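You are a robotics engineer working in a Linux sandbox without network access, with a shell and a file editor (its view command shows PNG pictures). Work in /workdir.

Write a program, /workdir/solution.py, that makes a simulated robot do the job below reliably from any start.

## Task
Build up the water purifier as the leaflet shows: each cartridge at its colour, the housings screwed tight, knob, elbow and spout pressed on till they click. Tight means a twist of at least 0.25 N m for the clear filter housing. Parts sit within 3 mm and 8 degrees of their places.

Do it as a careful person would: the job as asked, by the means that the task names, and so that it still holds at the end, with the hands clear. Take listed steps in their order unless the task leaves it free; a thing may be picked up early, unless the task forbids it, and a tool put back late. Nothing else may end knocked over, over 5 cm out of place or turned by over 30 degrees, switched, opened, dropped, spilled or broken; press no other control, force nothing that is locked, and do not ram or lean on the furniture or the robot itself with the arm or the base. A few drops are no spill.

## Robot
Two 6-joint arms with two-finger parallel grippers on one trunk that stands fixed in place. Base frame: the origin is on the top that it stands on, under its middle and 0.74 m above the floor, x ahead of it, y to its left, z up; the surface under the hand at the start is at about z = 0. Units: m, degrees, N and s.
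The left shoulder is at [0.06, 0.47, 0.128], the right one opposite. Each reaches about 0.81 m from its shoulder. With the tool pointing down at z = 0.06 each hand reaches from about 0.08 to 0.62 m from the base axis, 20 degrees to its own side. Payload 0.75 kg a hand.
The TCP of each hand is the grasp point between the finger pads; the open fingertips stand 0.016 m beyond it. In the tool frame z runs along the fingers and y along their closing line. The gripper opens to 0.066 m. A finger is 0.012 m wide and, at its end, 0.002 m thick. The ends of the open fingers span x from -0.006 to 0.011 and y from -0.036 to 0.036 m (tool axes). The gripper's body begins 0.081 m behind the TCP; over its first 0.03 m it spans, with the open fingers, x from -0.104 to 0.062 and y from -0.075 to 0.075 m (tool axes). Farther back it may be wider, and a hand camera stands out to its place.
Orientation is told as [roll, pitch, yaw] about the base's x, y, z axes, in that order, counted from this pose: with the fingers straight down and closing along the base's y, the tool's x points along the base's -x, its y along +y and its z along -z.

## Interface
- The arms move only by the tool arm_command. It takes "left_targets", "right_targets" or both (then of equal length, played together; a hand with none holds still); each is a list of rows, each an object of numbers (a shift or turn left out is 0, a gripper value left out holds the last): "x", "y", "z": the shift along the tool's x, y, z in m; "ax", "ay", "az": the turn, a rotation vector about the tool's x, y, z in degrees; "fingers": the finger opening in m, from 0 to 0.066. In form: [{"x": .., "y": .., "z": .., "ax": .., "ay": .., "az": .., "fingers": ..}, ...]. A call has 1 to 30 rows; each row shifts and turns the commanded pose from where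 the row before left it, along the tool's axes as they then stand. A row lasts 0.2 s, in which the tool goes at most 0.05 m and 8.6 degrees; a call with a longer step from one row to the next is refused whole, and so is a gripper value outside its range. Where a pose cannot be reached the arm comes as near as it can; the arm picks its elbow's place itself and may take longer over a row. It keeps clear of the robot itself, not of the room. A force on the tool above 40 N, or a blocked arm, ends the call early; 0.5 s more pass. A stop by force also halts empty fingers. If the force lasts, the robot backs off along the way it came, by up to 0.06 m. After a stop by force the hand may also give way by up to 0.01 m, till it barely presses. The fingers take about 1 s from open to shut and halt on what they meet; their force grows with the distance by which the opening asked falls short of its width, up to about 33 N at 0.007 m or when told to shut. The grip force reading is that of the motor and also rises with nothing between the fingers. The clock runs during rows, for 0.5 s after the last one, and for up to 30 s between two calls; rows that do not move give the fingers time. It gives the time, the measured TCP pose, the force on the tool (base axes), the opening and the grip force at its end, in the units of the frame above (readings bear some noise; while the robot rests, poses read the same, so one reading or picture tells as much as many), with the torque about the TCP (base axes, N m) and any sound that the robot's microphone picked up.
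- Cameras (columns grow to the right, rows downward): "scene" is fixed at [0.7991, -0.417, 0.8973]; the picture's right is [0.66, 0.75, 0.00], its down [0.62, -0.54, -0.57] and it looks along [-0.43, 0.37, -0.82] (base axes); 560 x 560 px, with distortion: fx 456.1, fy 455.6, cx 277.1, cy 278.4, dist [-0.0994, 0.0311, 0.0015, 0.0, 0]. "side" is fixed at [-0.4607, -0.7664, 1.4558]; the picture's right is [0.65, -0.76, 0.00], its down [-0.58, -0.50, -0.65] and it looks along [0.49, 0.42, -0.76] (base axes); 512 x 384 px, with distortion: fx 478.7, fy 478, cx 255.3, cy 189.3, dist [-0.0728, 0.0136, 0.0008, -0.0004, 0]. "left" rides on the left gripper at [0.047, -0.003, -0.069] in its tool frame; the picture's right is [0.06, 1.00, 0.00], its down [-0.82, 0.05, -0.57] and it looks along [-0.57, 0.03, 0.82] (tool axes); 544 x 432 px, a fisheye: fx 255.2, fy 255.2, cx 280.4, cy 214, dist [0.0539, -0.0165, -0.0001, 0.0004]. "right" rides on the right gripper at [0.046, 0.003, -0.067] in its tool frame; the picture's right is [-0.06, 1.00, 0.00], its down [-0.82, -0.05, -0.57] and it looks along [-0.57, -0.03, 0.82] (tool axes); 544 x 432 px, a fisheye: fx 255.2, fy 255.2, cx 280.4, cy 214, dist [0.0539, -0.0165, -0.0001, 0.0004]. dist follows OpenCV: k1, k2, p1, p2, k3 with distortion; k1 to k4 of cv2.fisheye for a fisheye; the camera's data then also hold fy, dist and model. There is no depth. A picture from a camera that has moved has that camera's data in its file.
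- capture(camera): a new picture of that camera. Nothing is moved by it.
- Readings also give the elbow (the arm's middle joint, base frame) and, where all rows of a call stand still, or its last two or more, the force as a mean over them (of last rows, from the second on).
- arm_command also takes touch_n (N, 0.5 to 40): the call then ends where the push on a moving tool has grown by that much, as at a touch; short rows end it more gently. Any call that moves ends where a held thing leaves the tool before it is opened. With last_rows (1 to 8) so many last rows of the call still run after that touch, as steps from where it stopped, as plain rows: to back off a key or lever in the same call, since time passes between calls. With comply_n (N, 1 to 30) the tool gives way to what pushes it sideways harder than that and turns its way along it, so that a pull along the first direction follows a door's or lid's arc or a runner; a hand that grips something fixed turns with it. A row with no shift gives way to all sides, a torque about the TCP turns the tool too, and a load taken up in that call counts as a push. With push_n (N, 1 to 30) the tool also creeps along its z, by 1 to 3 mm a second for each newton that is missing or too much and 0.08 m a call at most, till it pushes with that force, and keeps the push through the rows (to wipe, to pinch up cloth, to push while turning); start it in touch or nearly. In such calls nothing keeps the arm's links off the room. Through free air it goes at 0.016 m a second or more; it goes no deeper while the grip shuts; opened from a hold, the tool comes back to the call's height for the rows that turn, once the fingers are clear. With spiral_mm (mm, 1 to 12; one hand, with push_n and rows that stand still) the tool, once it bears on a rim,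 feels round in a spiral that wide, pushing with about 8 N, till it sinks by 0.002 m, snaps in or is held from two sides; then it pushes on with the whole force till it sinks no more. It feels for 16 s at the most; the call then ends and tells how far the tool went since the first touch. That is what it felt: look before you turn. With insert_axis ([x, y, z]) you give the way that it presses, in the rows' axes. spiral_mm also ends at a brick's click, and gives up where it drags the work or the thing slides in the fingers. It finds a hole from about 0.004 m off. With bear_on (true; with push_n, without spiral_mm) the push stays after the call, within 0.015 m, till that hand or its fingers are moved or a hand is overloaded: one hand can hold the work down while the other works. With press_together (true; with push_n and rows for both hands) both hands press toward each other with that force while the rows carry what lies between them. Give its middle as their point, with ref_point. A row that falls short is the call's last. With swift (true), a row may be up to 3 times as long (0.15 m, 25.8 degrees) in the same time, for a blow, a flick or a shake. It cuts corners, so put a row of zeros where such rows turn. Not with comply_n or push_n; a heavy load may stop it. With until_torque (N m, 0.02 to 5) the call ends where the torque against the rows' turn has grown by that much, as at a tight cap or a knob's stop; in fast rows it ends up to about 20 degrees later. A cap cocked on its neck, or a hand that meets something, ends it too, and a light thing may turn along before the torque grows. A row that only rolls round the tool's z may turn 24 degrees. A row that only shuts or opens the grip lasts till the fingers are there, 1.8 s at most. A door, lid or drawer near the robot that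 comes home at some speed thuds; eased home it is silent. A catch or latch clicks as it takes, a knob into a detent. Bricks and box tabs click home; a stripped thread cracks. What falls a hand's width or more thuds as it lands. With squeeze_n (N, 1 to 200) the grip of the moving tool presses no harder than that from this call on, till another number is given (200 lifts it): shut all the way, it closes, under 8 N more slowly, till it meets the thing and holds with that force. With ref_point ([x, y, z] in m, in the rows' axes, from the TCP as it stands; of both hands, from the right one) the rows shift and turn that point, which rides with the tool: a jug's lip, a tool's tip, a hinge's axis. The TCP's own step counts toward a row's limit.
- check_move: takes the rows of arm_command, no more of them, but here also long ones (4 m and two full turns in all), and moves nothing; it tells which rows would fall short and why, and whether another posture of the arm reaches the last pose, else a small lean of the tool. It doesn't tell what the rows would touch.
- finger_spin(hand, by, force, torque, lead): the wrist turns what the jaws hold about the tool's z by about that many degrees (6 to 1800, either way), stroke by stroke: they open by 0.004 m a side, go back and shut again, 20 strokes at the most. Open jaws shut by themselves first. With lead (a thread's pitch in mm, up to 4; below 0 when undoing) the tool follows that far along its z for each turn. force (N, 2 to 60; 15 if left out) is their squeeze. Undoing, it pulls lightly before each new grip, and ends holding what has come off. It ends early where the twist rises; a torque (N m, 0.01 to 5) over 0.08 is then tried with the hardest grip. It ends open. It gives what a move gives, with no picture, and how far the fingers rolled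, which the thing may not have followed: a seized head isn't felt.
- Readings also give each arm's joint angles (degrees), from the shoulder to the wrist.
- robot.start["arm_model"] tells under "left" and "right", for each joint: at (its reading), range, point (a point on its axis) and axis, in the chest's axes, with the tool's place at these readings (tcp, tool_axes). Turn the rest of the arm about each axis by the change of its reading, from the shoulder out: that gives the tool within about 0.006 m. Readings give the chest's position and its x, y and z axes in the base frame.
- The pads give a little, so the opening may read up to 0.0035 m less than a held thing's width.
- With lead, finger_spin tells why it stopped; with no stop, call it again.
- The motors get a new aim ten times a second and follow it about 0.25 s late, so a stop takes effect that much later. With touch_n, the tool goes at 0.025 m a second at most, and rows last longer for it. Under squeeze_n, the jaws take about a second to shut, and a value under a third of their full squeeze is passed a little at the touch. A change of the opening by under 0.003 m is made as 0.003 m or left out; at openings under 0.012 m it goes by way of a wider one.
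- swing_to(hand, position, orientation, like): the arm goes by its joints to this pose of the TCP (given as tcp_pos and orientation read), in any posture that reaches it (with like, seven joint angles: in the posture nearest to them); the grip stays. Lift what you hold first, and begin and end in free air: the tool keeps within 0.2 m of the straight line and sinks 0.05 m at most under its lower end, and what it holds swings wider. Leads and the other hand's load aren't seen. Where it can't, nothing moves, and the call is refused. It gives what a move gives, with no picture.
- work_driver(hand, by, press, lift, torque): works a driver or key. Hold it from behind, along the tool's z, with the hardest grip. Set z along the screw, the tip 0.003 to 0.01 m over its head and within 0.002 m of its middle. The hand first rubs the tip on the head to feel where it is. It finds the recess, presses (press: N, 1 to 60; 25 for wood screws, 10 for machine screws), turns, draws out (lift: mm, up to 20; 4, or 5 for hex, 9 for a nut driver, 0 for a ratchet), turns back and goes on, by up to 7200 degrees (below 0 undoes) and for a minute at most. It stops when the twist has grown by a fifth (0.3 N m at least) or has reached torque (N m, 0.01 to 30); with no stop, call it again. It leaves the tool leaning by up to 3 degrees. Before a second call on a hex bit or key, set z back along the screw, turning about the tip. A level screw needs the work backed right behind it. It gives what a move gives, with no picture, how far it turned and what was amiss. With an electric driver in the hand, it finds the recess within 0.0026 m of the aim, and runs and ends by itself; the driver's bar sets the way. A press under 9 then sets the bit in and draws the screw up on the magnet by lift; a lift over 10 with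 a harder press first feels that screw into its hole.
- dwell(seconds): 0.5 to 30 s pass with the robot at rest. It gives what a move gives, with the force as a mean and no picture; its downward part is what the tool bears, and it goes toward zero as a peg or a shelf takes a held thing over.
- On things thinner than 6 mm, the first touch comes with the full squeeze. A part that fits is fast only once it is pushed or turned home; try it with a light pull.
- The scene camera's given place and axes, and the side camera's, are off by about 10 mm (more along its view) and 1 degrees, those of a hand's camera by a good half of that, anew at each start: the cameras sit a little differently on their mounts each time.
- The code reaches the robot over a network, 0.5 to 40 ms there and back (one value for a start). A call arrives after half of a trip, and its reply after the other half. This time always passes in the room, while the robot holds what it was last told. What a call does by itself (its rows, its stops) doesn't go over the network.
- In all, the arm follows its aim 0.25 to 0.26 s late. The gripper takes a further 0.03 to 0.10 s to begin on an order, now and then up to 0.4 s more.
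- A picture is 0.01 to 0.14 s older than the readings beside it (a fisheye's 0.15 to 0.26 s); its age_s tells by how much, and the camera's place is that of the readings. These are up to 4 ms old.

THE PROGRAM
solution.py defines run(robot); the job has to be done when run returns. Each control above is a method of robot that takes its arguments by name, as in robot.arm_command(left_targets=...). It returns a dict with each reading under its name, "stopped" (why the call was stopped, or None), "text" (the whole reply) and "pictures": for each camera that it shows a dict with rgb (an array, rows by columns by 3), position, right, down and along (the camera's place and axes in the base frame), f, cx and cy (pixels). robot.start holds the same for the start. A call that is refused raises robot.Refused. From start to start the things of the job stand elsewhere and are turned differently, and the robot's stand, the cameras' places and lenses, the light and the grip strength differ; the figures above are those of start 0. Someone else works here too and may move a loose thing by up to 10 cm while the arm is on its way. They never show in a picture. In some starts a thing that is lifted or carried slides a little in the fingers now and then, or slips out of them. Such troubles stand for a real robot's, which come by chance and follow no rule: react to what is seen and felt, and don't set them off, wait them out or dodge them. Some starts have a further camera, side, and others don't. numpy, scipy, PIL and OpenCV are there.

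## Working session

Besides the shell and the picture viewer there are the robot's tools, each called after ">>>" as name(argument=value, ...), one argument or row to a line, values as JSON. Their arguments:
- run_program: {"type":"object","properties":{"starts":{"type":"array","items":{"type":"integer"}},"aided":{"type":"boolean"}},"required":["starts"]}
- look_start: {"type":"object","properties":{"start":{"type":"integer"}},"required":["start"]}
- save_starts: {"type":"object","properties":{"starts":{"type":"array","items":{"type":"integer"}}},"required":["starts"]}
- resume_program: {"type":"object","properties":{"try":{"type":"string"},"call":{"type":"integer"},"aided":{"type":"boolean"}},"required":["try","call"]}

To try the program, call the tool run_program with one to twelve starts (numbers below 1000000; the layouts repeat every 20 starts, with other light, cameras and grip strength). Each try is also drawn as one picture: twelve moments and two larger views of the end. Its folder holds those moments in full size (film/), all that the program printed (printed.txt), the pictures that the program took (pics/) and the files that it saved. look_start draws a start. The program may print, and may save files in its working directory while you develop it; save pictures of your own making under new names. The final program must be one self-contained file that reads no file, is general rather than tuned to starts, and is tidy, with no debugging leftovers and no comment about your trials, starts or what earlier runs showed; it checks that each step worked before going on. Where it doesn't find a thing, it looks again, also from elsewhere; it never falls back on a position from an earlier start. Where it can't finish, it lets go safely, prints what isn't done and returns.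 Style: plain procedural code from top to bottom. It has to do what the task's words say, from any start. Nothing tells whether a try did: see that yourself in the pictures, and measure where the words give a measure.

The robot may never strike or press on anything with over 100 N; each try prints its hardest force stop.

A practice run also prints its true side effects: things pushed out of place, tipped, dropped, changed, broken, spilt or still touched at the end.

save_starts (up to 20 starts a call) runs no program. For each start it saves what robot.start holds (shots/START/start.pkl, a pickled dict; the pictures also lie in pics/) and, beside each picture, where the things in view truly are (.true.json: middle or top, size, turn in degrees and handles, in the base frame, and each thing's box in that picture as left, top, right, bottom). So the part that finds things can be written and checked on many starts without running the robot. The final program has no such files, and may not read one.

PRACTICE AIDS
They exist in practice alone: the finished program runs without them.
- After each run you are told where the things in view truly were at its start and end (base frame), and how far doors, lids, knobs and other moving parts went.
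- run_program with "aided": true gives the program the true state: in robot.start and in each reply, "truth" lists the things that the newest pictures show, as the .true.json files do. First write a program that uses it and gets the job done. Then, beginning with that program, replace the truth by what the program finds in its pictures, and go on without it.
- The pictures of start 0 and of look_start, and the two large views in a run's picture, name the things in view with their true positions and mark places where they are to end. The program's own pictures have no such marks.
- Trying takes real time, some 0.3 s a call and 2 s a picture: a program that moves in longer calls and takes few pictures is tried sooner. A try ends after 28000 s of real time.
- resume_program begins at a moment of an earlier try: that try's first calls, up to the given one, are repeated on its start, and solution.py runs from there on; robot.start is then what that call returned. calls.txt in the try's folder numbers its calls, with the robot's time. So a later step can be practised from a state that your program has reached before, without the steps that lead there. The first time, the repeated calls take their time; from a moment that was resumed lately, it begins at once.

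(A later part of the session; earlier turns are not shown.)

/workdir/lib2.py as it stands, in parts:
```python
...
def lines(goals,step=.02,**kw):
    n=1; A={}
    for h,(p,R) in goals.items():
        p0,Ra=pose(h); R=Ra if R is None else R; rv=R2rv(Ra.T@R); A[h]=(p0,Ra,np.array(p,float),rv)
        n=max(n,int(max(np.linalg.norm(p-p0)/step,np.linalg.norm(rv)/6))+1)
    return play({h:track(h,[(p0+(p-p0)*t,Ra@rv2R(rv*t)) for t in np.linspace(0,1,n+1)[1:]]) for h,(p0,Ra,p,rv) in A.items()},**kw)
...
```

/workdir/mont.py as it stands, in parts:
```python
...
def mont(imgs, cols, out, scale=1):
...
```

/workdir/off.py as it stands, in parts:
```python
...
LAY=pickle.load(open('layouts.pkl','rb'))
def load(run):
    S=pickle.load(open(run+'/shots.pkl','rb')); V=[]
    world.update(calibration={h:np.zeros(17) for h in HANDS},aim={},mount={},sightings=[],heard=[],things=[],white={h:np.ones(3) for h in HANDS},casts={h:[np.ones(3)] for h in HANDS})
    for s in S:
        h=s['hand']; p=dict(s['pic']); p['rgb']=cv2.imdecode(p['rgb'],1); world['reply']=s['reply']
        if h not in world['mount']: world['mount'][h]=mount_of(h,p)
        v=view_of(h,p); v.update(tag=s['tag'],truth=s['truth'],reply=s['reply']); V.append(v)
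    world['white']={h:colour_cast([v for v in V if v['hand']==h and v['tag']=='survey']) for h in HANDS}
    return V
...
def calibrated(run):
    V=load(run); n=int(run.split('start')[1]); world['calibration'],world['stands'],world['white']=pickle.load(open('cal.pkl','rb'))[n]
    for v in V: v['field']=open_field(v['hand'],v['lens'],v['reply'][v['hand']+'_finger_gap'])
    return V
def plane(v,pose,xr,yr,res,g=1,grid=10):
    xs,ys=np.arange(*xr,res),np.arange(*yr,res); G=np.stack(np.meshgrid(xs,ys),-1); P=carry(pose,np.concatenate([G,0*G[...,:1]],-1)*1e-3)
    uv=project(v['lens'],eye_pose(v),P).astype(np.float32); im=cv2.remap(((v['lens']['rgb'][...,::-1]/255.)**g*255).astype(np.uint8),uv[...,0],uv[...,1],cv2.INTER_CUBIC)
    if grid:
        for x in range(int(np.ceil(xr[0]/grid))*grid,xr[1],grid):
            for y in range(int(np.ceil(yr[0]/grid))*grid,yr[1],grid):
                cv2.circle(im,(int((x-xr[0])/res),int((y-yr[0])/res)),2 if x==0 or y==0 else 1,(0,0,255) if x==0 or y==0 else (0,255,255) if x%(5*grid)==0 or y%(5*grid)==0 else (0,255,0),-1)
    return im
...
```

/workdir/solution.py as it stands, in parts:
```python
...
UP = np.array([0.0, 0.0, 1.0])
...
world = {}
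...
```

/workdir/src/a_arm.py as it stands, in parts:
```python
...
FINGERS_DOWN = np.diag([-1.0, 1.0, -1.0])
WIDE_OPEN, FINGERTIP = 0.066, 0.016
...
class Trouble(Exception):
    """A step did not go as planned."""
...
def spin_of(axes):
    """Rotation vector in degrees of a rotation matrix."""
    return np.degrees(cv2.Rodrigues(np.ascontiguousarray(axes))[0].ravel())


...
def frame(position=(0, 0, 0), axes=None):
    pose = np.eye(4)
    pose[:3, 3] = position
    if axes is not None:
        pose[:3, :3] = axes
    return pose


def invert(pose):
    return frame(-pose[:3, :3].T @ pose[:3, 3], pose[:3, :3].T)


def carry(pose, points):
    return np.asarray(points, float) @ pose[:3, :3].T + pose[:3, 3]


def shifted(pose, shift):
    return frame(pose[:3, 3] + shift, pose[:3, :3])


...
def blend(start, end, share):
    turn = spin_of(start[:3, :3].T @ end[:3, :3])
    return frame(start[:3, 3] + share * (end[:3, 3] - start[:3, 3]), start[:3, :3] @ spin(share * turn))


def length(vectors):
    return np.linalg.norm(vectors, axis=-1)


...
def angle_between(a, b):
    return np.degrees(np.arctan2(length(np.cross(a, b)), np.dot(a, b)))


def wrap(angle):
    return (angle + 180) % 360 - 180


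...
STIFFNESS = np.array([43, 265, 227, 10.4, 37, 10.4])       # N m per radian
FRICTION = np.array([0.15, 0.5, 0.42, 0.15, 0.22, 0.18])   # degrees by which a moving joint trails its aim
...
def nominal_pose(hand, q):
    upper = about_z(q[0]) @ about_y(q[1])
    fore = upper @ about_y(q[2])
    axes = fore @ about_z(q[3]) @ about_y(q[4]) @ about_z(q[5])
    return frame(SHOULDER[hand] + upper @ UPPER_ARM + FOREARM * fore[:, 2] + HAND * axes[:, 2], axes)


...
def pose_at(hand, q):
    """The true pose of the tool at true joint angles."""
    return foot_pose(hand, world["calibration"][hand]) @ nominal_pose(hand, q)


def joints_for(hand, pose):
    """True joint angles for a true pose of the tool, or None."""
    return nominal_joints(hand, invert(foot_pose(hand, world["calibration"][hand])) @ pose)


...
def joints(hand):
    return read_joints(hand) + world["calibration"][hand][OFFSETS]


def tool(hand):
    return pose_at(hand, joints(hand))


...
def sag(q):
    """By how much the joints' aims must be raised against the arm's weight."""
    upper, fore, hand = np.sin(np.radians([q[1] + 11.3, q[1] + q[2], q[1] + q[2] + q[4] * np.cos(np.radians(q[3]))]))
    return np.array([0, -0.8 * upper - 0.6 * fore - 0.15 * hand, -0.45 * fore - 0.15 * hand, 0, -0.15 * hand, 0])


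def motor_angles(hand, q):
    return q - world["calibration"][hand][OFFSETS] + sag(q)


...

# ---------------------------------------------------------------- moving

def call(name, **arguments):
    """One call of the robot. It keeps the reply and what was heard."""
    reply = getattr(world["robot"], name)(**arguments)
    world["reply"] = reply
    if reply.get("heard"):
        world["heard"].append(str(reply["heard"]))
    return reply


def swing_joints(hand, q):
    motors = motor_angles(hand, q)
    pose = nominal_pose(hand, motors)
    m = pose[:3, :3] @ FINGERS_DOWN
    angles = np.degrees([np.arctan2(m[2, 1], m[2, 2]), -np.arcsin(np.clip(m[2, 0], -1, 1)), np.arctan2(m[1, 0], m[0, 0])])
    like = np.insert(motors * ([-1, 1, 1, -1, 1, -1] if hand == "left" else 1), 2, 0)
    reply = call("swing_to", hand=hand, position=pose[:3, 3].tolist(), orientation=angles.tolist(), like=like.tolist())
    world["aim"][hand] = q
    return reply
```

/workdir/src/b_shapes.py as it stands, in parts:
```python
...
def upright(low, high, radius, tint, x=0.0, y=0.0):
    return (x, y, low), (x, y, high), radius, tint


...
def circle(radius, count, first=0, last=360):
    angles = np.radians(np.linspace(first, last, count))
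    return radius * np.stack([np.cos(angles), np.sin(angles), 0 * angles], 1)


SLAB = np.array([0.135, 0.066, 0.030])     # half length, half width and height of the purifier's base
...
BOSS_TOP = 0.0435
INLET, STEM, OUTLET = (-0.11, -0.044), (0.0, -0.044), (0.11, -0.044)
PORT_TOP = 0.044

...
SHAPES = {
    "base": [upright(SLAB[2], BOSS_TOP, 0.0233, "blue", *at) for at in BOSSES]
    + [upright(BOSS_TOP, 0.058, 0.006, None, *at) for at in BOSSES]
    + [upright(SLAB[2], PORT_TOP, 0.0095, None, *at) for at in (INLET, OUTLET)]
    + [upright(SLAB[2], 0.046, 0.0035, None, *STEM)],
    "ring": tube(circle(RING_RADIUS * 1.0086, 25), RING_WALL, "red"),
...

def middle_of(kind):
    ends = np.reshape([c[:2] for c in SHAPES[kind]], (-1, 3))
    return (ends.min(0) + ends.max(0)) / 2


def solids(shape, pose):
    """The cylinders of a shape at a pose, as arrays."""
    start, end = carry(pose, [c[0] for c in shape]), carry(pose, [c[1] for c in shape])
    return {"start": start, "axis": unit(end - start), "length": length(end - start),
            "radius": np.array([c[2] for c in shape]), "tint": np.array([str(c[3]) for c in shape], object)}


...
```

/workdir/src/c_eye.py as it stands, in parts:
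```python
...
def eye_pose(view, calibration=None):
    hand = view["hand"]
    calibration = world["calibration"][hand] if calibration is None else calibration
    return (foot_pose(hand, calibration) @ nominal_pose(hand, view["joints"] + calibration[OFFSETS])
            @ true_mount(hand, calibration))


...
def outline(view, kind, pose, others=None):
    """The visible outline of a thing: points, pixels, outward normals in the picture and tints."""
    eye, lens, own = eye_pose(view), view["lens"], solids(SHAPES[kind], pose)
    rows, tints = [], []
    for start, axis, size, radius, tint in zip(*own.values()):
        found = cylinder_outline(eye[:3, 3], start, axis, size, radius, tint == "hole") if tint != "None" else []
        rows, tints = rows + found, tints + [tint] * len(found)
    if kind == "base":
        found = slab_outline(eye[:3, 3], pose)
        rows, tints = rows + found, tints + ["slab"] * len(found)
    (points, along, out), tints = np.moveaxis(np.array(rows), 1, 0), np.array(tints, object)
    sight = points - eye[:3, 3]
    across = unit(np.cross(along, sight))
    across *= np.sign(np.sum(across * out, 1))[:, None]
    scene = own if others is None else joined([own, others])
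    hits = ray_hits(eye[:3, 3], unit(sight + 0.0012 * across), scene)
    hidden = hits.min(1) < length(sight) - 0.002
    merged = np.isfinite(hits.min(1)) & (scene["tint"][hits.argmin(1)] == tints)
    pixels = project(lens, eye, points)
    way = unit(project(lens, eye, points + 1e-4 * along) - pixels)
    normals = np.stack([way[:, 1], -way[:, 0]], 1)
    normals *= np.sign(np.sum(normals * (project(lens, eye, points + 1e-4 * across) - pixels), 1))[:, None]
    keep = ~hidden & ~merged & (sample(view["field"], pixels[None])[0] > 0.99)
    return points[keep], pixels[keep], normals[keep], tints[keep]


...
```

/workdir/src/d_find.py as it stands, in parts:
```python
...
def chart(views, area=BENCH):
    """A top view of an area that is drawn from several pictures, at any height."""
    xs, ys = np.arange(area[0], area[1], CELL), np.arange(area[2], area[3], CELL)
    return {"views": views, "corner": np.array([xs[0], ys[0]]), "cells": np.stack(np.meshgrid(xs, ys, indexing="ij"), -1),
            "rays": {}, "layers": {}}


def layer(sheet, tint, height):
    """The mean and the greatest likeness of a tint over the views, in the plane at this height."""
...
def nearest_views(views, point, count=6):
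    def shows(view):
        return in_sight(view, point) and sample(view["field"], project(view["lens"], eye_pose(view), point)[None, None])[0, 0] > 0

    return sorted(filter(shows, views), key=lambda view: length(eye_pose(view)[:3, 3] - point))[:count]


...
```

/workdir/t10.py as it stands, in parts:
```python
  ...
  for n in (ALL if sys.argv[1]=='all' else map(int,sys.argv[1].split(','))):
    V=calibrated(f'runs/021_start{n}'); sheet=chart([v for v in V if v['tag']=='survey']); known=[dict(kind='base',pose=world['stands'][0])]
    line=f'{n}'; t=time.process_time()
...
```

View /workdir/start0/pics/000_scene.png

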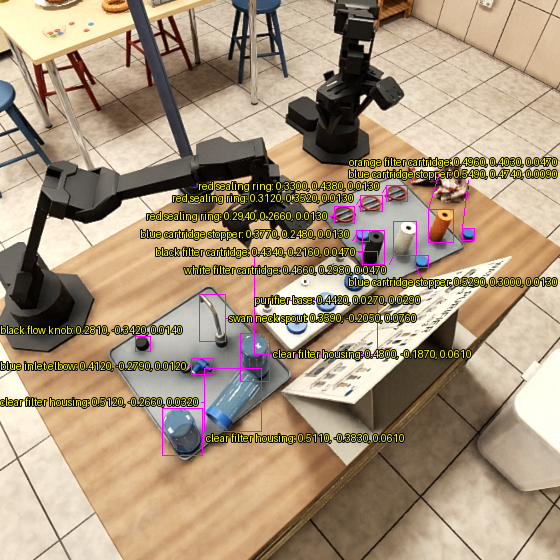

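```bash
cd /workdir && cat t8.py && python3 -c "
import pickle
L=pickle.load(open('layouts.pkl','rb'))
print(type(L),len(L))
for t in L[0]: print(t)
"; ls runs; ls v | head -50
```

```text
from off import *
CAL={}
for run in sorted(glob.glob('runs/02[01]_start*')):
    V=load(run); n=int(run.split('start')[1]); b=LAY[n%20][0]; assert 'base' in b['name']
    world['stands']=[flat_pose(*b['centre'][:2],b['yaw'])]; t=time.process_time(); sh=[]
    for v in V:
        if v['tag']=='cal':
            f=sight_base(v); sh.append(f"{f['share']:.2f}")
    t1=time.process_time()-t; s=calibrate(); st=world['stands'][0]
    r=s.fun[34:].reshape(-1,6)
    print(n,len(world['sightings']),min(sh),'rms',np.sqrt((r**2).mean()).round(2),'max',np.abs(r).max().round(1),'base err',((st[:2,3]-b['centre'][:2])*1000).round(1),round(wrap(bearing(st[:,0])-b['yaw']),1),round(t1,1),round(time.process_time()-t-t1,1))
    if 0:
      for h in HANDS: print('   ',(world['calibration'][h]*np.r_[[1]*6,[1e3]*3,1,1,[1e3]*3,1,1,1]).round(1))
    C=np.linalg.inv(s.jac.T@s.jac); E=[]
    for p in([.3,-.4,.03],[.5,-.45,.03],[.3,-.05,.05]):
        p=np.array(p); q=nominal_joints('right',frame(p,leaning('right',p,10))); qv=nominal_joints('right',frame(p+[0,0,.08],leaning('right',p,10)))
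        def g(x):
            c=x[17:34]*CALIBRATION_SPREAD; T=foot_pose('right',c)@nominal_pose('right',q+c[OFFSETS]); e=eye_pose(dict(hand='right',joints=qv),c)
            return np.r_[(invert(e)@T)[:3,3]*1e3,T[2,3]*1e3,np.degrees(T[:2,2])]
        J=np.array([(g(s.x+1e-4*d)-g(s.x))/1e-4 for d in np.eye(len(s.x))]).T; E.append(np.sqrt(np.diag(J@C@J.T)).round(2))
    if 0: print('   sd',*E)
    CAL[n]=(world['calibration'],world['stands'],world['white']); print('   ',*[(world['white'][h].round(2),len(world['casts'][h])) for h in HANDS])
pickle.dump(CAL,open('cal.pkl','wb'))
<class 'dict'> 20
{'name': 'purifier base', 'centre': [0.442, 0.027, 0.029], 'size': [0.27, 0.132, 0.058], 'yaw': -91.0, 'tilt': 0, 'foot_top_z': [0.0, 0.058], 'box': [90, 136, 245, 225]}
{'name': 'red sealing ring', 'centre': [0.33, 0.438, 0.013], 'size': [0.056, 0.056, 0.004], 'yaw': -102.0, 'tilt': 0, 'foot_top_z': [0.011, 0.016], 'box': [398, 120, 433, 158]}
{'name': 'white filter cartridge', 'centre': [0.466, 0.298, 0.047], 'size': [0.038, 0.038, 0.085], 'yaw': 169.0, 'tilt': 0, 'foot_top_z': [0.004, 0.089], 'box': [310, 193, 341, 241]}
{'name': 'blue cartridge stopper', 'centre': [0.529, 0.3, 0.013], 'size': [0.032, 0.032, 0.018], 'yaw': -139.0, 'tilt': 0, 'foot_top_z': [0.004, 0.022], 'box': [309, 226, 323, 243]}
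{'name': 'red sealing ring', 'centre': [0.312, 0.352, 0.013], 'size': [0.056, 0.056, 0.004], 'yaw': -102.0, 'tilt': 0, 'foot_top_z': [0.011, 0.016], 'box': [351, 101, 389, 140]}
{'name': 'black filter cartridge', 'centre': [0.434, 0.216, 0.047], 'size': [0.038, 0.038, 0.085], 'yaw': -133.0, 'tilt': 0, 'foot_top_z': [0.004, 0.089], 'box': [263, 173, 289, 222]}
{'name': 'blue cartridge stopper', 'centre': [0.549, 0.474, 0.009], 'size': [0.032, 0.032, 0.018], 'yaw': 156.0, 'tilt': 0, 'foot_top_z': [0.0, 0.018]}
{'name': 'red sealing ring', 'centre': [0.294, 0.266, 0.013], 'size': [0.056, 0.056, 0.004], 'yaw': -102.0, 'tilt': 0, 'foot_top_z': [0.011, 0.016], 'box': [297, 82, 338, 121]}
{'name': 'orange filter cartridge', 'centre': [0.496, 0.403, 0.047], 'size': [0.038, 0.038, 0.085], 'yaw': -102.0, 'tilt': 0, 'foot_top_z': [0.004, 0.089], 'box': [361, 210, 397, 258]}
{'name': 'blue cartridge stopper', 'centre': [0.377, 0.248, 0.013], 'size': [0.032, 0.032, 0.018], 'yaw': -102.0, 'tilt': 0, 'foot_top_z': [0.004, 0.022], 'box': [289, 144, 310, 166]}
{'name': 'clear filter housing', 'centre': [0.48, -0.187, 0.061], 'size': [0.056, 0.056, 0.114], 'yaw': -90.0, 'tilt': 0, 'foot_top_z': [0.004, 0.118]}
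{'name': 'clear filter housing', 'centre': [0.512, -0.266, 0.032], 'size': [0.056, 0.056, 0.114], 'yaw': -75.0, 'tilt': 90, 'foot_top_z': [0.003, 0.06]}
{'name': 'clear filter housing', 'centre': [0.511, -0.383, 0.061], 'size': [0.056, 0.056, 0.114], 'yaw': -70.0, 'tilt': 0, 'foot_top_z': [0.004, 0.118]}
{'name': 'blue inlet elbow', 'centre': [0.412, -0.279, 0.012], 'size': [0.018, 0.042, 0.036], 'yaw': -77.0, 'tilt': 90, 'foot_top_z': [0.001, 0.023], 'box': [35, 158, 52, 178]}
{'name': 'black flow knob', 'centre': [0.281, -0.342, 0.014], 'size': [0.028, 0.028, 0.019], 'yaw': 25.0, 'tilt': 0, 'foot_top_z': [0.004, 0.023], 'box': [2, 102, 20, 125]}
{'name': 'swan neck spout', 'centre': [0.359, -0.205, 0.076], 'size': [0.018, 0.063, 0.13], 'yaw': -90.0, 'tilt': 3, 'foot_top_z': [0.009, 0.143], 'box': [4, 136, 63, 184]}
002_start10
003_start10
004_start10
005_start15
005_start23
005_start3
006_start3
007_start3
008_start3
009_start3
010_start3
011_start3
012_start15
012_start28
012_start3
013_start3
014_start3
015_start3
016_start3
017_start3
018_start15
018_start3
019_start3
020_start43
021_start40
021_start45
021_start46
021_start47
021_start48
021_start49
021_start51
021_start54
021_start55
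021_start56
021_start58
021_start59
a.png
all_scene_a.png
b.png
c.png
close.png
l0.png
l1.png
o1
o2
```

```bash
cd /workdir && cat > t12.py <<'E'
from off import *
rows=[]
for n in (40,47,56):
    V=calibrated(f'runs/021_start{n}'); B=world['stands'][0]; row=[]
    for at in (INLET,STEM,OUTLET):
        P=B@frame([*at,0.044]); ims=[]
        for v in nearest_views([v for v in V if v['tag']=='cal'],P[:3,3],12):
            e=eye_pose(v)[:3,3]-P[:3,3]
            if angle_between(e,UP)<35: ims.append(plane(v,P,(-20,20),(-20,20),.125,grid=0).astype(float))
        im=np.mean(ims,0).astype(np.uint8)
        for r in (6,9.5): cv2.circle(im,(160,160),int(r*8),(0,255,0),1)
        cv2.putText(im,str(len(ims)),(5,20),0,.6,(0,0,255),1); row.append(im)
    rows.append(np.hstack(row))
cv2.imwrite('v/a.png',np.vstack(rows))
E
python3 t12.py; cat mont.py
```

```text
import sys, cv2, numpy as np
def mont(imgs, cols, out, scale=1):
    ims=[cv2.imread(i) if isinstance(i,str) else i for i in imgs]
    if scale!=1: ims=[cv2.resize(i,None,fx=scale,fy=scale,interpolation=cv2.INTER_CUBIC if scale>1 else cv2.INTER_AREA) for i in ims]
    h=max(i.shape[0] for i in ims); w=max(i.shape[1] for i in ims)
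    rows=(len(ims)+cols-1)//cols
    M=np.zeros((rows*h,cols*w,3),np.uint8)
    for k,i in enumerate(ims):
        M[k//cols*h:k//cols*h+i.shape[0],k%cols*w:k%cols*w+i.shape[1]]=i
    cv2.imwrite(out,M)
if __name__=='__main__':
    mont(sys.argv[4:],int(sys.argv[2]),sys.argv[1],float(sys.argv[3]))
```

View /workdir/v/a.png

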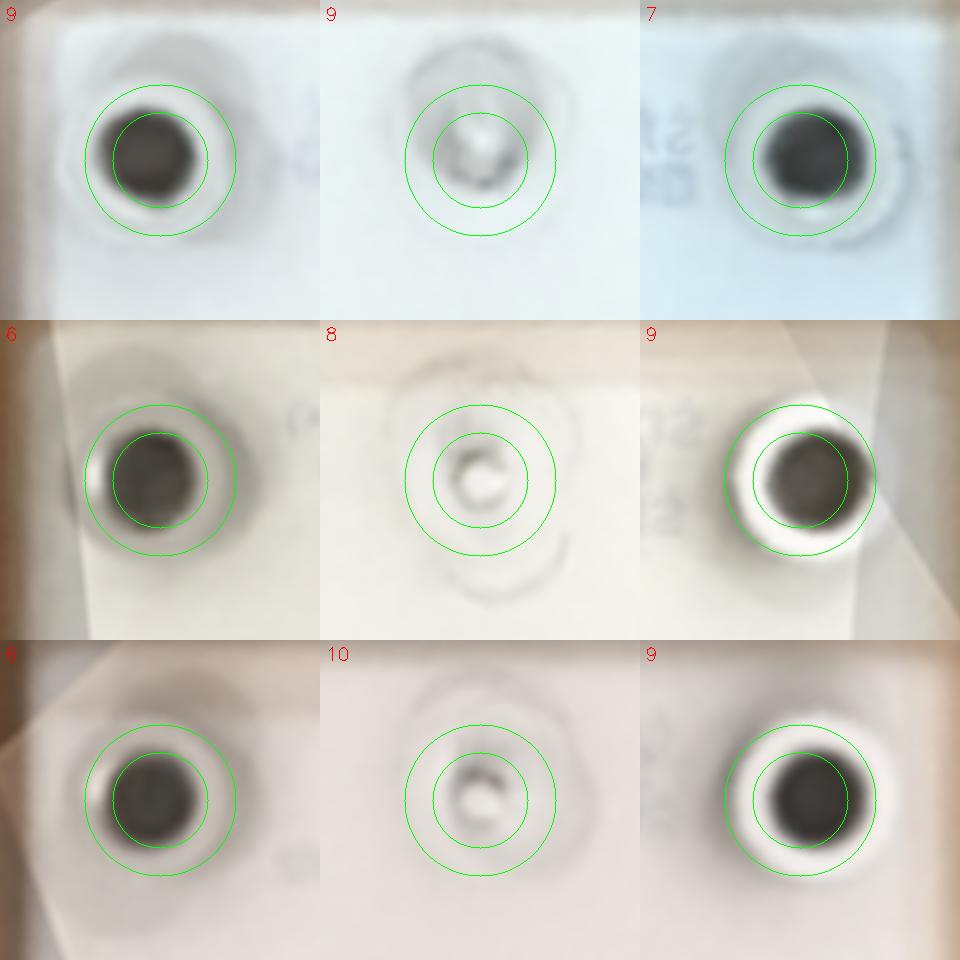

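```bash
cd /workdir && cat > t12.py <<'E'
from off import *
SHAPES['port']=[upright(-.014,0,.0095,None),upright(-.013,0.0002,.006,'hole')]
R={0:[],1:[]}
for n in [40,45,46,47,48,49,51,54,55,56,58,59]:
    V=calibrated(f'runs/021_start{n}'); B=world['stands'][0]; cal=[v for v in V if v['tag']=='cal']
    for k,at in enumerate(((-.112,-.044),(.112,-.044))):
        P=B@frame([*at,0.044])
        f=fit('port',P,cal,[.005,.005,.005,.01,.01,.01],(5,3,2,2))
        R[k].append(carry(invert(B),f['pose'][:3,3])*1000); print(n,R[k][-1].round(1),round(f['share'],2),f['support'])
for k in R: print(np.median(R[k],0),np.std(R[k],0))
E
python3 t12.py
```

```text
40 [-112.1  -44.4   42.4] 0.99 327
40 [112.  -44.4  42.5] 0.99 276
45 [-112.4  -44.3   43.4] 1.0 310
45 [111.8 -44.1  42.9] 0.97 268
46 [-112.   -44.4   43.3] 0.99 268
46 [112.2 -44.4  43.3] 0.95 244
47 [-111.7  -44.2   43. ] 0.97 256
47 [112.4 -44.   43.4] 1.0 287
48 [-112.3  -44.1   43.5] 0.96 302
48 [111.6 -44.1  43.3] 0.95 289
49 [-112.1  -44.3   42.8] 0.96 267
49 [112.2 -44.1  42. ] 0.98 281
51 [-112.3  -43.8   43.7] 0.97 287
51 [112.1 -43.8  43. ] 0.94 193
54 [-111.8  -44.5   42.7] 0.99 264
54 [112.2 -44.5  42.9] 0.98 260
55 [-111.7  -44.    43.4] 0.95 250
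55 [112.4 -44.   43.5] 0.98 295
56 [-111.7  -44.1   42.9] 0.97 255
56 [112.5 -44.   43. ] 1.0 283
58 [-112.3  -44.1   43. ] 0.99 315
58 [111.9 -44.2  42.6] 0.92 185
59 [-111.9  -43.9   43.1] 0.99 265
59 [112.4 -44.   43.4] 1.0 303
[-112.048  -44.141   43.051] [0.242 0.201 0.363]
[112.187 -44.098  43.006] [0.241 0.188 0.413]
```

```bash
cd /workdir && python3 - <<'E'
import re
s=open('src/b_shapes.py').read()
s=s.replace("INLET, STEM, OUTLET = (-0.11, -0.044), (0.0, -0.044), (0.11, -0.044)\nPORT_TOP = 0.044","INLET, STEM, OUTLET = (-0.112, -0.044), (0.0, -0.044), (0.112, -0.044)\nPORT_TOP = 0.043")
s=s.replace("""    + [upright(SLAB[2], 0.046, 0.0035, None, *STEM)],""","""    + [upright(SLAB[2], PORT_TOP + 0.0002, 0.006, "hole", *at) for at in (INLET, OUTLET)]
    + [upright(SLAB[2], 0.046, 0.0035, None, *STEM)],""")
open('src/b_shapes.py','w').write(s)
E
python3 t8.py | grep -v '^  ' ; cat > t13.py <<'E'
from off import *
for n in range(20):
    L=LAY[n]; b=L[0]
    side=lambda k: ''.join('L' if t['centre'][1]>b['centre'][1] else 'R' for t in L if k in t['name'])
    print(n,b['centre'][:2],b['yaw'],[side(k) for k in ('ring','filter cart','stopper','housing','elbow','knob','spout')],[t['tilt'] for t in L if 'housing' in t['name'] or 'filter cart' in t['name']])
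ims=[]
for n in (40,45,46,47,48,49):
    V=calibrated(f'runs/021_start{n}'); sheet=chart([v for v in V if v['tag']=='survey'],(0.0,.72,-.7,.7))
    m,b=layer(sheet,'wood',0); ims.append((np.dstack([m,b,b])[::-1,::-1]*255).astype(np.uint8))
mont(ims,2,'v/a.png')
E
python3 t13.py
```

```text
43 20 0.94 rms 0.68 max 2.2 base err [5.3 2.3] -0.0 1.0 0.9
40 20 0.95 rms 0.64 max 1.8 base err [3.1 1.5] 0.3 1.0 1.3
45 20 0.96 rms 0.72 max 2.3 base err [ 2.2 -1. ] -0.0 0.8 1.1
46 20 0.94 rms 0.7 max 1.9 base err [1.9 0.3] 0.0 0.8 0.8
47 20 0.96 rms 0.74 max 2.2 base err [ 1.6 -1.7] 0.2 0.7 1.0
48 20 0.94 rms 0.9 max 2.9 base err [-2.8  0.6] 0.1 0.7 0.9
49 20 0.91 rms 0.85 max 2.9 base err [5.5 4. ] 0.2 0.8 1.2
51 20 0.96 rms 1.03 max 4.2 base err [-4.3  1. ] -0.7 0.9 1.1
54 20 0.92 rms 0.86 max 3.0 base err [ 3.9 -1.7] -0.8 0.9 1.2
55 20 0.94 rms 0.88 max 2.5 base err [-4.  -1.8] -0.3 0.9 1.0
56 20 0.94 rms 0.89 max 2.2 base err [8.3 2.7] -0.0 0.8 1.1
58 20 0.95 rms 0.83 max 2.7 base err [-1.2 -3. ] -0.3 0.9 1.1
59 20 0.95 rms 0.62 max 1.6 base err [-4.4 -0.6] -0.1 0.8 0.8
0 [0.442, 0.027] -91.0 ['LLL', 'LLL', 'LLL', 'RRR', 'R', 'R', 'R'] [0, 0, 0, 0, 90, 0]
1 [0.415, -0.071] -91.0 ['LLL', 'LLL', 'LLL', 'RRR', 'R', 'R', 'R'] [0, 0, 0, 0, 0, 0]
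2 [0.324, 0.024] -163.0 ['LLL', 'LLL', 'LLL', 'RRR', 'R', 'R', 'R'] [0, 0, 0, 0, 0, 90]
3 [0.359, -0.014] 43.0 ['LLL', 'LLL', 'LLL', 'RRR', 'R', 'R', 'R'] [0, 0, 0, 0, 0, 90]
4 [0.344, 0.002] 11.0 ['LLL', 'LLL', 'LLL', 'RRR', 'R', 'R', 'R'] [0, 0, 0, 0, 0, 90]
5 [0.381, -0.048] 2.0 ['LLL', 'LLL', 'LLL', 'RRR', 'R', 'R', 'R'] [0, 0, 0, 90, 90, 90]
6 [0.339, 0.031] -95.0 ['LLL', 'LLL', 'LLL', 'RRR', 'R', 'R', 'R'] [0, 0, 0, 0, 90, 90]
7 [0.305, -0.07] 170.0 ['LLL', 'LLL', 'LLL', 'RRR', 'R', 'R', 'R'] [0, 0, 0, 0, 90, 90]
8 [0.362, 0.081] 23.0 ['LLL', 'LLL', 'LLL', 'RRR', 'R', 'R', 'R'] [0, 0, 0, 0, 90, 90]
9 [0.383, -0.012] -44.0 ['LLL', 'LLL', 'LLL', 'RRR', 'R', 'R', 'R'] [0, 0, 0, 0, 90, 0]
10 [0.353, 0.085] -86.0 ['LLL', 'LLL', 'LLR', 'RRR', 'R', 'R', 'R'] [0, 0, 0, 0, 0, 0]
11 [0.334, 0.031] 58.0 ['LLL', 'LLL', 'LLL', 'RRR', 'R', 'R', 'R'] [0, 0, 0, 89, 0, 90]
12 [0.327, 0.057] 160.0 ['LLL', 'LLL', 'LLL', 'RRR', 'R', 'R', 'R'] [0, 0, 0, 0, 90, 90]
13 [0.38, -0.048] -20.0 ['LLL', 'LLL', 'LLL', 'RRR', 'R', 'R', 'R'] [0, 0, 0, 90, 0, 90]
14 [0.404, 0.072] -88.0 ['LLL', 'LLL', 'LLR', 'RRR', 'R', 'R', 'R'] [0, 0, 0, 0, 90, 0]
15 [0.32, 0.005] -165.0 ['LLL', 'LLL', 'LLL', 'RRR', 'R', 'R', 'R'] [0, 0, 0, 90, 0, 0]
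16 [0.332, -0.089] 157.0 ['LLL', 'LLL', 'LLL', 'RRR', 'R', 'R', 'R'] [0, 0, 0, 0, 0, 90]
17 [0.301, 0.052] 21.0 ['LLL', 'LLL', 'LLL', 'RRR', 'R', 'R', 'R'] [0, 0, 0, 90, 0, 90]
18 [0.337, 0.069] 5.0 ['LLL', 'LLL', 'LLL', 'RRR', 'R', 'R', 'R'] [0, 0, 0, 90, 90, 90]
19 [0.321, -0.088] 169.0 ['LLL', 'LLL', 'LLL', 'RRR', 'R', 'R', 'R'] [0, 0, 0, 89, 0, 90]
```

View /workdir/v/a.png

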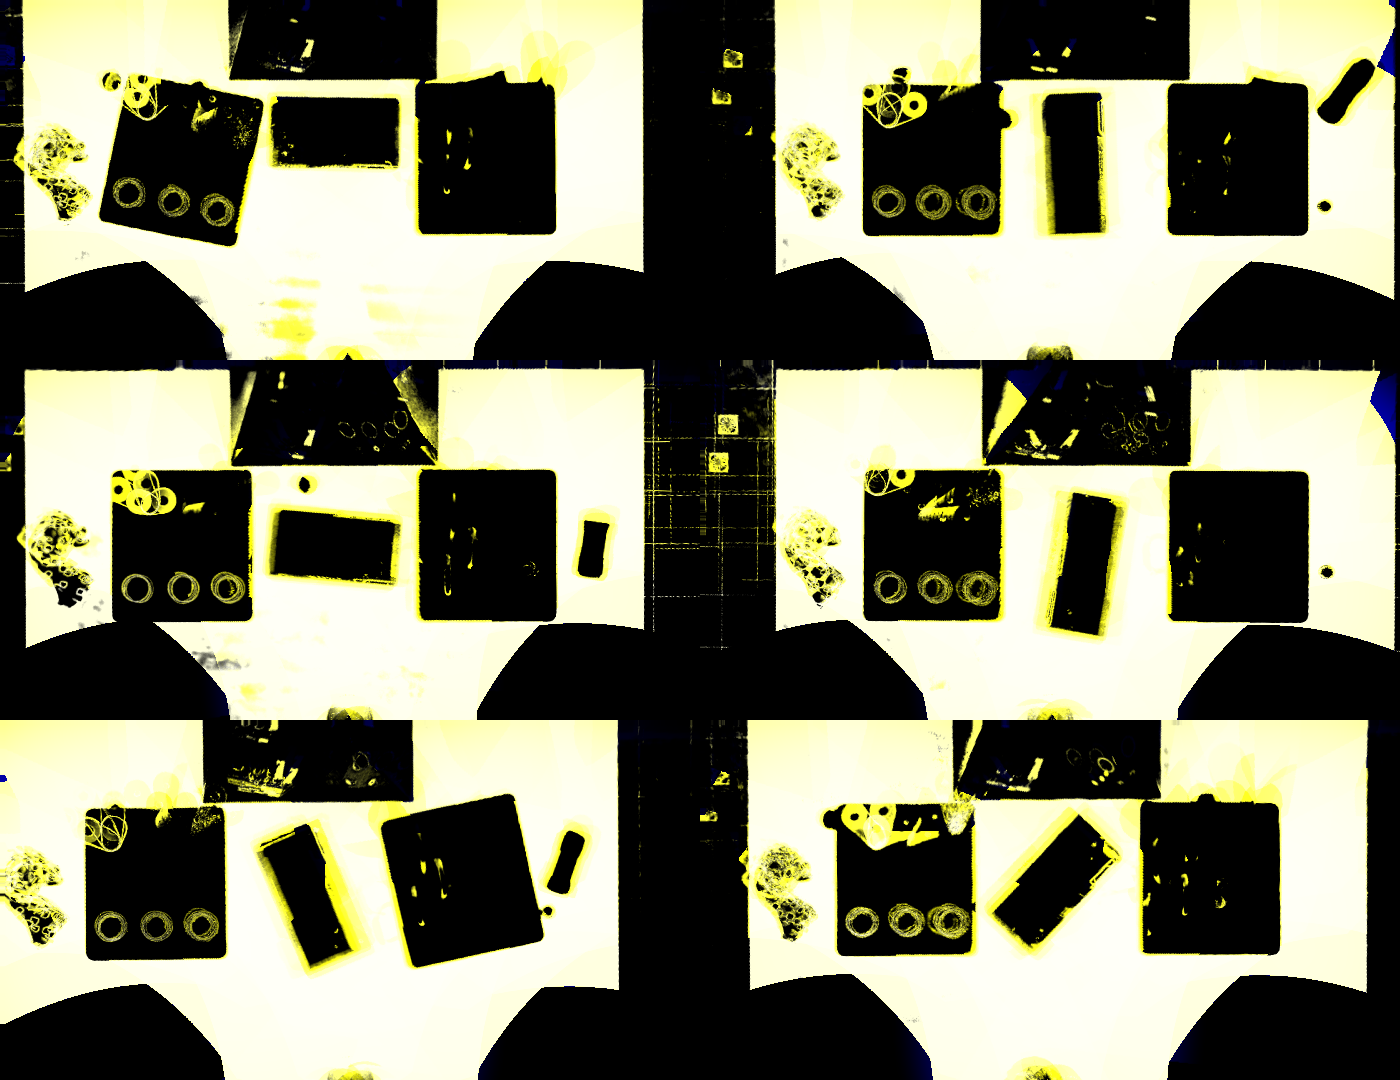

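```bash
cd /workdir && python3 - <<'E'
s=open('src/a_arm.py').read()
s=s[:s.index('# ---------------------------------------------------------------- moving')]
s+='''# ---------------------------------------------------------------- moving

def call(name, **arguments):
    """One call of the robot. It keeps the reply and what was heard."""
    reply = getattr(world["robot"], name)(**arguments)
    world["reply"] = reply
    if reply.get("heard"):
        world["heard"].append(str(reply["heard"]))
    return reply


def aim_where_it_is(hand):
    world["aim"][hand] = joints(hand) - sag(joints(hand))


def swing(hand, q):
    """Goes by the joints to these angles."""
    motors = motor_angles(hand, q)
    pose = nominal_pose(hand, motors)
    m = pose[:3, :3] @ FINGERS_DOWN
    angles = np.degrees([np.arctan2(m[2, 1], m[2, 2]), -np.arcsin(np.clip(m[2, 0], -1, 1)), np.arctan2(m[1, 0], m[0, 0])])
    like = np.insert(motors * ([-1, 1, 1, -1, 1, -1] if hand == "left" else 1), 2, 0)
    try:
        reply = call("swing_to", hand=hand, position=pose[:3, 3].tolist(), orientation=angles.tolist(), like=like.tolist())
    except world["robot"].Refused as refusal:
        raise Trouble(f"the {hand} arm cannot swing there: {refusal}")
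    world["aim"][hand] = q
    if reply["stopped"]:
        aim_where_it_is(hand)
        raise Trouble(reply["stopped"])


def command(rows, **options):
    """Plays rows for one or both hands. A stop that was not asked for is a trouble."""
    reply = call("arm_command", **{hand + "_targets": own for hand, own in rows.items()}, **options)
    if reply["stopped"] or "push_n" in options:
        for hand in rows:
            aim_where_it_is(hand)
    if reply["stopped"] and not options:
        raise Trouble(reply["stopped"])
    return reply


def rows_through(hand, aims):
    poses = [nominal_pose(hand, motor_angles(hand, q)) for q in aims]
    steps = [invert(before) @ after for before, after in zip(poses, poses[1:])]
    return np.array([[*step[:3, 3], *spin_of(step[:3, :3])] for step in steps])


def play(paths, pace=0.03, **options):
    """Leads the aims of one or both arms through lists of joint angles, in rows no longer than the pace."""
    aims, total = {hand: [world["aim"][hand]] for hand in paths}, 0
    for goals in zip(*paths.values()):
        steps = [rows_through(hand, [aims[hand][-1], goal])[0] for hand, goal in zip(paths, goals)]
        count = 1 + int(max(max(length(step[:3]) / pace, length(step[3:]) / 6.5) for step in steps))
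        total += count
        for hand, goal in zip(paths, goals):
            aims[hand] += list(np.linspace(aims[hand][-1], goal, count + 1)[1:])
    for first in range(0, total, 30):
        rows = {hand: [dict(zip(("x", "y", "z", "ax", "ay", "az"), row))
                       for row in rows_through(hand, own[first:first + 31]).tolist()] for hand, own in aims.items()}
        world["aim"].update({hand: own[min(first + 30, total)] for hand, own in aims.items()})
        if command(rows, **options)["stopped"]:
            return


def joints_near(hand, pose, near):
    """Joint angles for a pose, without a full turn of a joint from the near ones."""
    q = joints_for(hand, pose)
    if q is None:
        raise Trouble(f"the {hand} hand does not reach there")
    return near + wrap(q - near)


def glide(goals, pace=0.02):
    """Takes one or both hands along straight lines. The aims run ahead by the joints' friction."""
    starts = {hand: tool(hand) for hand in goals}
    steps = [invert(starts[hand]) @ goal for hand, goal in goals.items()]
    count = 1 + int(max(max(length(step[:3, 3]) / pace, length(spin_of(step[:3, :3])) / 5) for step in steps))
    paths = {hand: [] for hand in goals}
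    for hand, goal in goals.items():
        q = joints(hand)
        lead = np.clip(world["aim"][hand] - q, -FRICTION, FRICTION)
        for share in np.arange(1, count + 1) / count:
            before, q = q, joints_near(hand, blend(starts[hand], goal, share), q)
            lead = np.where(np.abs(q - before) > 0.03, np.sign(q - before) * FRICTION, lead / 2)
            paths[hand].append(q + lead)
    play(paths)


def settle(hand, goal, point=(0, 0, 0), tolerance=0.0007, tries=4):
    """Nudges the joints till this point of the tool is where the goal has it."""
    wanted = joints_near(hand, goal, joints(hand))
    for _ in range(tries):
        if length((carry(tool(hand), point) - carry(goal, point)) * [1, 1, 0.5]) < tolerance:
            return
        q = joints(hand)
        way, missing = np.sign(wanted - q), np.abs(wanted - q)
        lead = np.clip(world["aim"][hand] - q, -2 * FRICTION - 0.3, 2 * FRICTION + 0.3)
        push = np.maximum(FRICTION + missing, way * lead + np.maximum(0.7 * missing, 0.04))
        rest = np.clip(lead, -0.6 * FRICTION, 0.6 * FRICTION)
        play({hand: [q + np.where(missing > [0.04, 0.04, 0.04, 0.12, 0.12, 0.3], way * push, rest)]})


def relax(*hands):
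    """Takes the strain out of arms that press on something or hold something fixed."""
    play({hand: [joints(hand)] for hand in hands})


def grip(opening, *hands):
    command({hand: [{"fingers": float(np.clip(opening, 0, WIDE_OPEN))}] for hand in hands})


def bear_down(hand, goal, point, force):
    """Strains the joints so that this point of the tool pushes straight down, on the plumb line that the goal gives it."""
    level = carry(tool(hand), point)[2] - carry(goal, point)[2]
    q = joints_near(hand, shifted(goal, level * UP), joints(hand))
    arms = np.array([carry(pose_at(hand, q + turn) - pose_at(hand, q), point)[2] for turn in np.degrees(1e-4) * np.eye(6)]) / 1e-4
    play({hand: [q - np.degrees(force * arms / STIFFNESS) - FRICTION * np.tanh(force * arms / 0.2)]}, 0.004)
'''
open('src/a_arm.py','w').write(s)

s=open('src/b_shapes.py').read()
s=s.replace('''def middle_of(kind):''','''def shape_of(kind):
    """The base's shape includes what has been fitted to it."""
    return SHAPES[kind] + world["fitted"] if kind == "base" else SHAPES[kind]


def middle_of(kind):''')
open('src/b_shapes.py','w').write(s)
s=open('src/c_eye.py').read()
s=s.replace("eye, lens, own = eye_pose(view), view[\"lens\"], solids(SHAPES[kind], pose)","eye, lens, own = eye_pose(view), view[\"lens\"], solids(shape_of(kind), pose)")
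open('src/c_eye.py','w').write(s)
E
sed -i 's/things=\[\],white/things=[],fitted=[],held={},white/' off.py
ls runs/019_start3 runs/017_start3; cat runs/019_start3/out.txt | head -60; ls v/o1 v/o2 tmp | head -30
```

```text
runs/017_start3:
calls.txt
film
film.png
log.pkl
out.txt
pics
printed.txt
solution.py

runs/019_start3:
calls.txt
film
film.png
log.pkl
out.txt
pics
printed.txt
solution.py
  settle [1.0, 1.0, 0.8]
r shut [ 287.2 -443.9   22.8] F [-4.9, -0.3, -0.2] T [0.07, -0.31, -0.05] g 0.0273 33.2 t 567.3  | knob [ 289. -444.   14.] y31.0 t0 [0.004, 0.023]
held [0.9 0.  9.4]
  settle [11.7, 1.7, 0.5]
goal [231.53557785 -53.97319639   0.        ]
r 0.066 [232.2 -56.   76.5] F [0.2, 0.7, 4.8] T [-0.24, 0.14, 0.08] g 0.0273 33.0 t 575.8  | knob [232. -54.  67.] y115.0 t0 [0.057, 0.077]
r 0.062 [232.1 -55.9  73.2] F [1.6, 2.7, 5.1] T [-0.25, 0.06, 0.11] g 0.0273 33.0 t 576.7  | knob [232. -54.  64.] y114.0 t0 [0.054, 0.073]
r 0.058 [232.1 -55.6  69. ] F [0.5, 1.8, 5.0] T [-0.27, 0.08, 0.1] g 0.0273 33.7 t 577.6  | knob [232. -54.  60.] y114.0 t0 [0.05, 0.069]
r 0.054 [231.9 -56.1  65.4] F [1.0, 1.5, 4.7] T [-0.25, 0.08, 0.06] g 0.0273 33.6 t 578.6  | knob [232. -54.  56.] y114.0 t0 [0.046, 0.066]
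r 0.050 [231.9 -55.9  61.1] F [1.4, 1.9, 4.6] T [-0.25, 0.13, 0.06] g 0.0273 32.9 t 579.5  | knob [232. -54.  52.] y114.0 t0 [0.042, 0.062]
r 0.046 [231.9 -55.8  57.1] F [1.9, 2.9, 5.2] T [-0.26, 0.11, 0.09] g 0.0273 33.1 t 580.4  | knob [232. -54.  48.] y114.0 t0 [0.038, 0.057]
r 0.042 [231.9 -55.1  54.1] F [1.3, 2.4, 6.7] T [-0.31, 0.08, 0.04] g 0.0273 33.2 t 581.4  | knob [232. -54.  45.] y115.0 t1 [0.035, 0.055]
r 0.038 [232.1 -54.9  54. ] F [0.7, -1.9, 15.1] T [-0.36, 0.09, 0.07] g 0.0273 32.6 t 582.3  | knob [232. -53.  45.] y114.0 t1 [0.035, 0.054]
r 0.034 [232.1 -54.9  53.8] F [-1.3, -6.3, 20.6] T [-0.32, 0.13, 0.09] g 0.0273 33.3 t 583.5  | knob [232. -53.  45.] y114.0 t0 [0.035, 0.054]
r 0.030 [232.2 -55.3  52.7] F [-4.1, -12.9, 22.8] T [-0.11, 0.27, 0.08] g 0.0273 32.8 t 584.8 {'heard': 'snap'} | knob [232. -54.  44.] y114.0 t0 [0.034, 0.053]
r 0.026 [232.2 -55.1  52.4] F [-7.2, -17.3, 27.9] T [-0.29, 0.22, 0.05] g 0.0273 33.1 t 586.4  | knob [232. -54.  44.] y114.0 t0 [0.034, 0.053]
r 0.022 [232.  -53.9  50.4] F [-9.2, -19.7, 27.7] T [-0.26, 0.2, 0.12] g 0.0275 32.9 t 588.1  | knob [232. -54.  44.] y114.0 t0 [0.034, 0.053]
r left it [233.  -83.5 129.1] F [0.1, 0.0, -6.3] T [0.27, -0.06, -0.06] g 0.0504 0.0 t 592.1  | knob [232. -54.  44.] y113.0 t0 [0.034, 0.053]
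  settle [21.4, 19.2, 19.6, 21.0]
r shut [ 397.4 -356.8   71.2] F [2.0, 1.3, 2.4] T [0.15, 0.3, 0.0] g 0.0391 1.2 t 615.9 {'stopped': 'stopped in row 1 (right hand): the force on the tool passed its limit at 40 N (the readings are from after the stop); the commanded pose is now the measured one'} | elbow [ 414. -439.   12.] y-142.0 t90 [0.001, 0.023]
held [-51.1 -83.8 191.2]
  settle [8.3, 1.3, 0.3]
goal [122.02138084 -69.80483095   0.        ]
r 0.071 [  42.6 -185.6  233.6] F [0.9, -0.1, 5.0] T [-0.3, 0.06, 0.02] g 0.0397 0.0 t 625.3  | elbow [ 414. -439.   12.] y-142.0 t90 [0.001, 0.023]
r 0.067 [  42.4 -185.8  229.1] F [0.7, 3.6, 4.6] T [-0.26, -0.04, 0.01] g 0.0397 0.1 t 626.2  | elbow [ 414. -439.   12.] y-142.0 t90 [0.001, 0.023]
r 0.063 [  42.3 -186.3  225.3] F [-0.5, 5.2, 5.1] T [-0.26, -0.1, 0.01] g 0.0397 0.0 t 627.0  | elbow [ 414. -439.   12.] y-142.0 t90 [0.001, 0.023]
r 0.059 [  42.1 -185.6  220.7] F [-0.9, 0.3, 5.5] T [-0.27, -0.1, -0.01] g 0.0397 0.1 t 627.9  | elbow [ 414. -439.   12.] y-142.0 t90 [0.001, 0.023]
r 0.055 [  42.6 -186.2  217.8] F [0.0, 7.5, 4.9] T [-0.3, 0.09, 0.04] g 0.0397 0.1 t 628.7  | elbow [ 414. -439.   12.] y-142.0 t90 [0.001, 0.023]
r 0.051 [  41.8 -186.   213.5] F [1.5, 6.5, 3.5] T [-0.27, 0.1, 0.05] g 0.0397 0.2 t 629.6  | elbow [ 414. -439.   12.] y-142.0 t90 [0.001, 0.023]
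r 0.047 [  42.2 -186.   208.6] F [0.6, 0.1, 2.5] T [-0.04, 0.07, 0.02] g 0.0397 0.0 t 630.6  | elbow [ 414. -439.   12.] y-142.0 t90 [0.001, 0.023]
r 0.043 [  42.2 -186.4  206. ] F [-0.6, 7.3, 4.1] T [-0.25, -0.01, -0.01] g 0.0397 0.0 t 631.3  | elbow [ 414. -439.   12.] y-142.0 t90 [0.001, 0.023]
r 0.039 [  42.1 -186.4  200.2] F [0.5, 0.1, 5.4] T [-0.33, -0.08, 0.01] g 0.0397 0.1 t 632.2  | elbow [ 414. -439.   12.] y-142.0 t90 [0.001, 0.023]
r 0.035 [  42.1 -186.1  196.2] F [-0.5, 0.2, 5.9] T [-0.28, -0.03, 0.01] g 0.0397 0.0 t 633.0  | elbow [ 414. -439.   12.] y-142.0 t90 [0.001, 0.023]
r 0.031 [  41.9 -186.2  192.2] F [-1.3, 0.6, 5.4] T [-0.31, -0.1, -0.02] g 0.0397 0.1 t 633.7  | elbow [ 414. -439.   12.] y-142.0 t90 [0.001, 0.023]
r 0.027 [  41.9 -185.4  188.3] F [-1.3, 0.4, 6.0] T [-0.24, -0.08, 0.03] g 0.0397 0.1 t 634.5  | elbow [ 414. -439.   12.] y-142.0 t90 [0.001, 0.023]
r 0.023 [  42.  -186.1  185.3] F [-1.4, 2.2, 4.9] T [-0.28, -0.06, 0.01] g 0.0397 0.1 t 635.2  | elbow [ 414. -439.   12.] y-142.0 t90 [0.001, 0.023]
r left it [  42.7 -218.2  264. ] F [1.3, 1.4, -6.6] T [0.24, 0.09, 0.0] g 0.0397 0.1 t 638.2  | elbow [ 414. -439.   12.] y-142.0 t90 [0.001, 0.023]
v/o1
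v/o2

tmp:
out.txt
```

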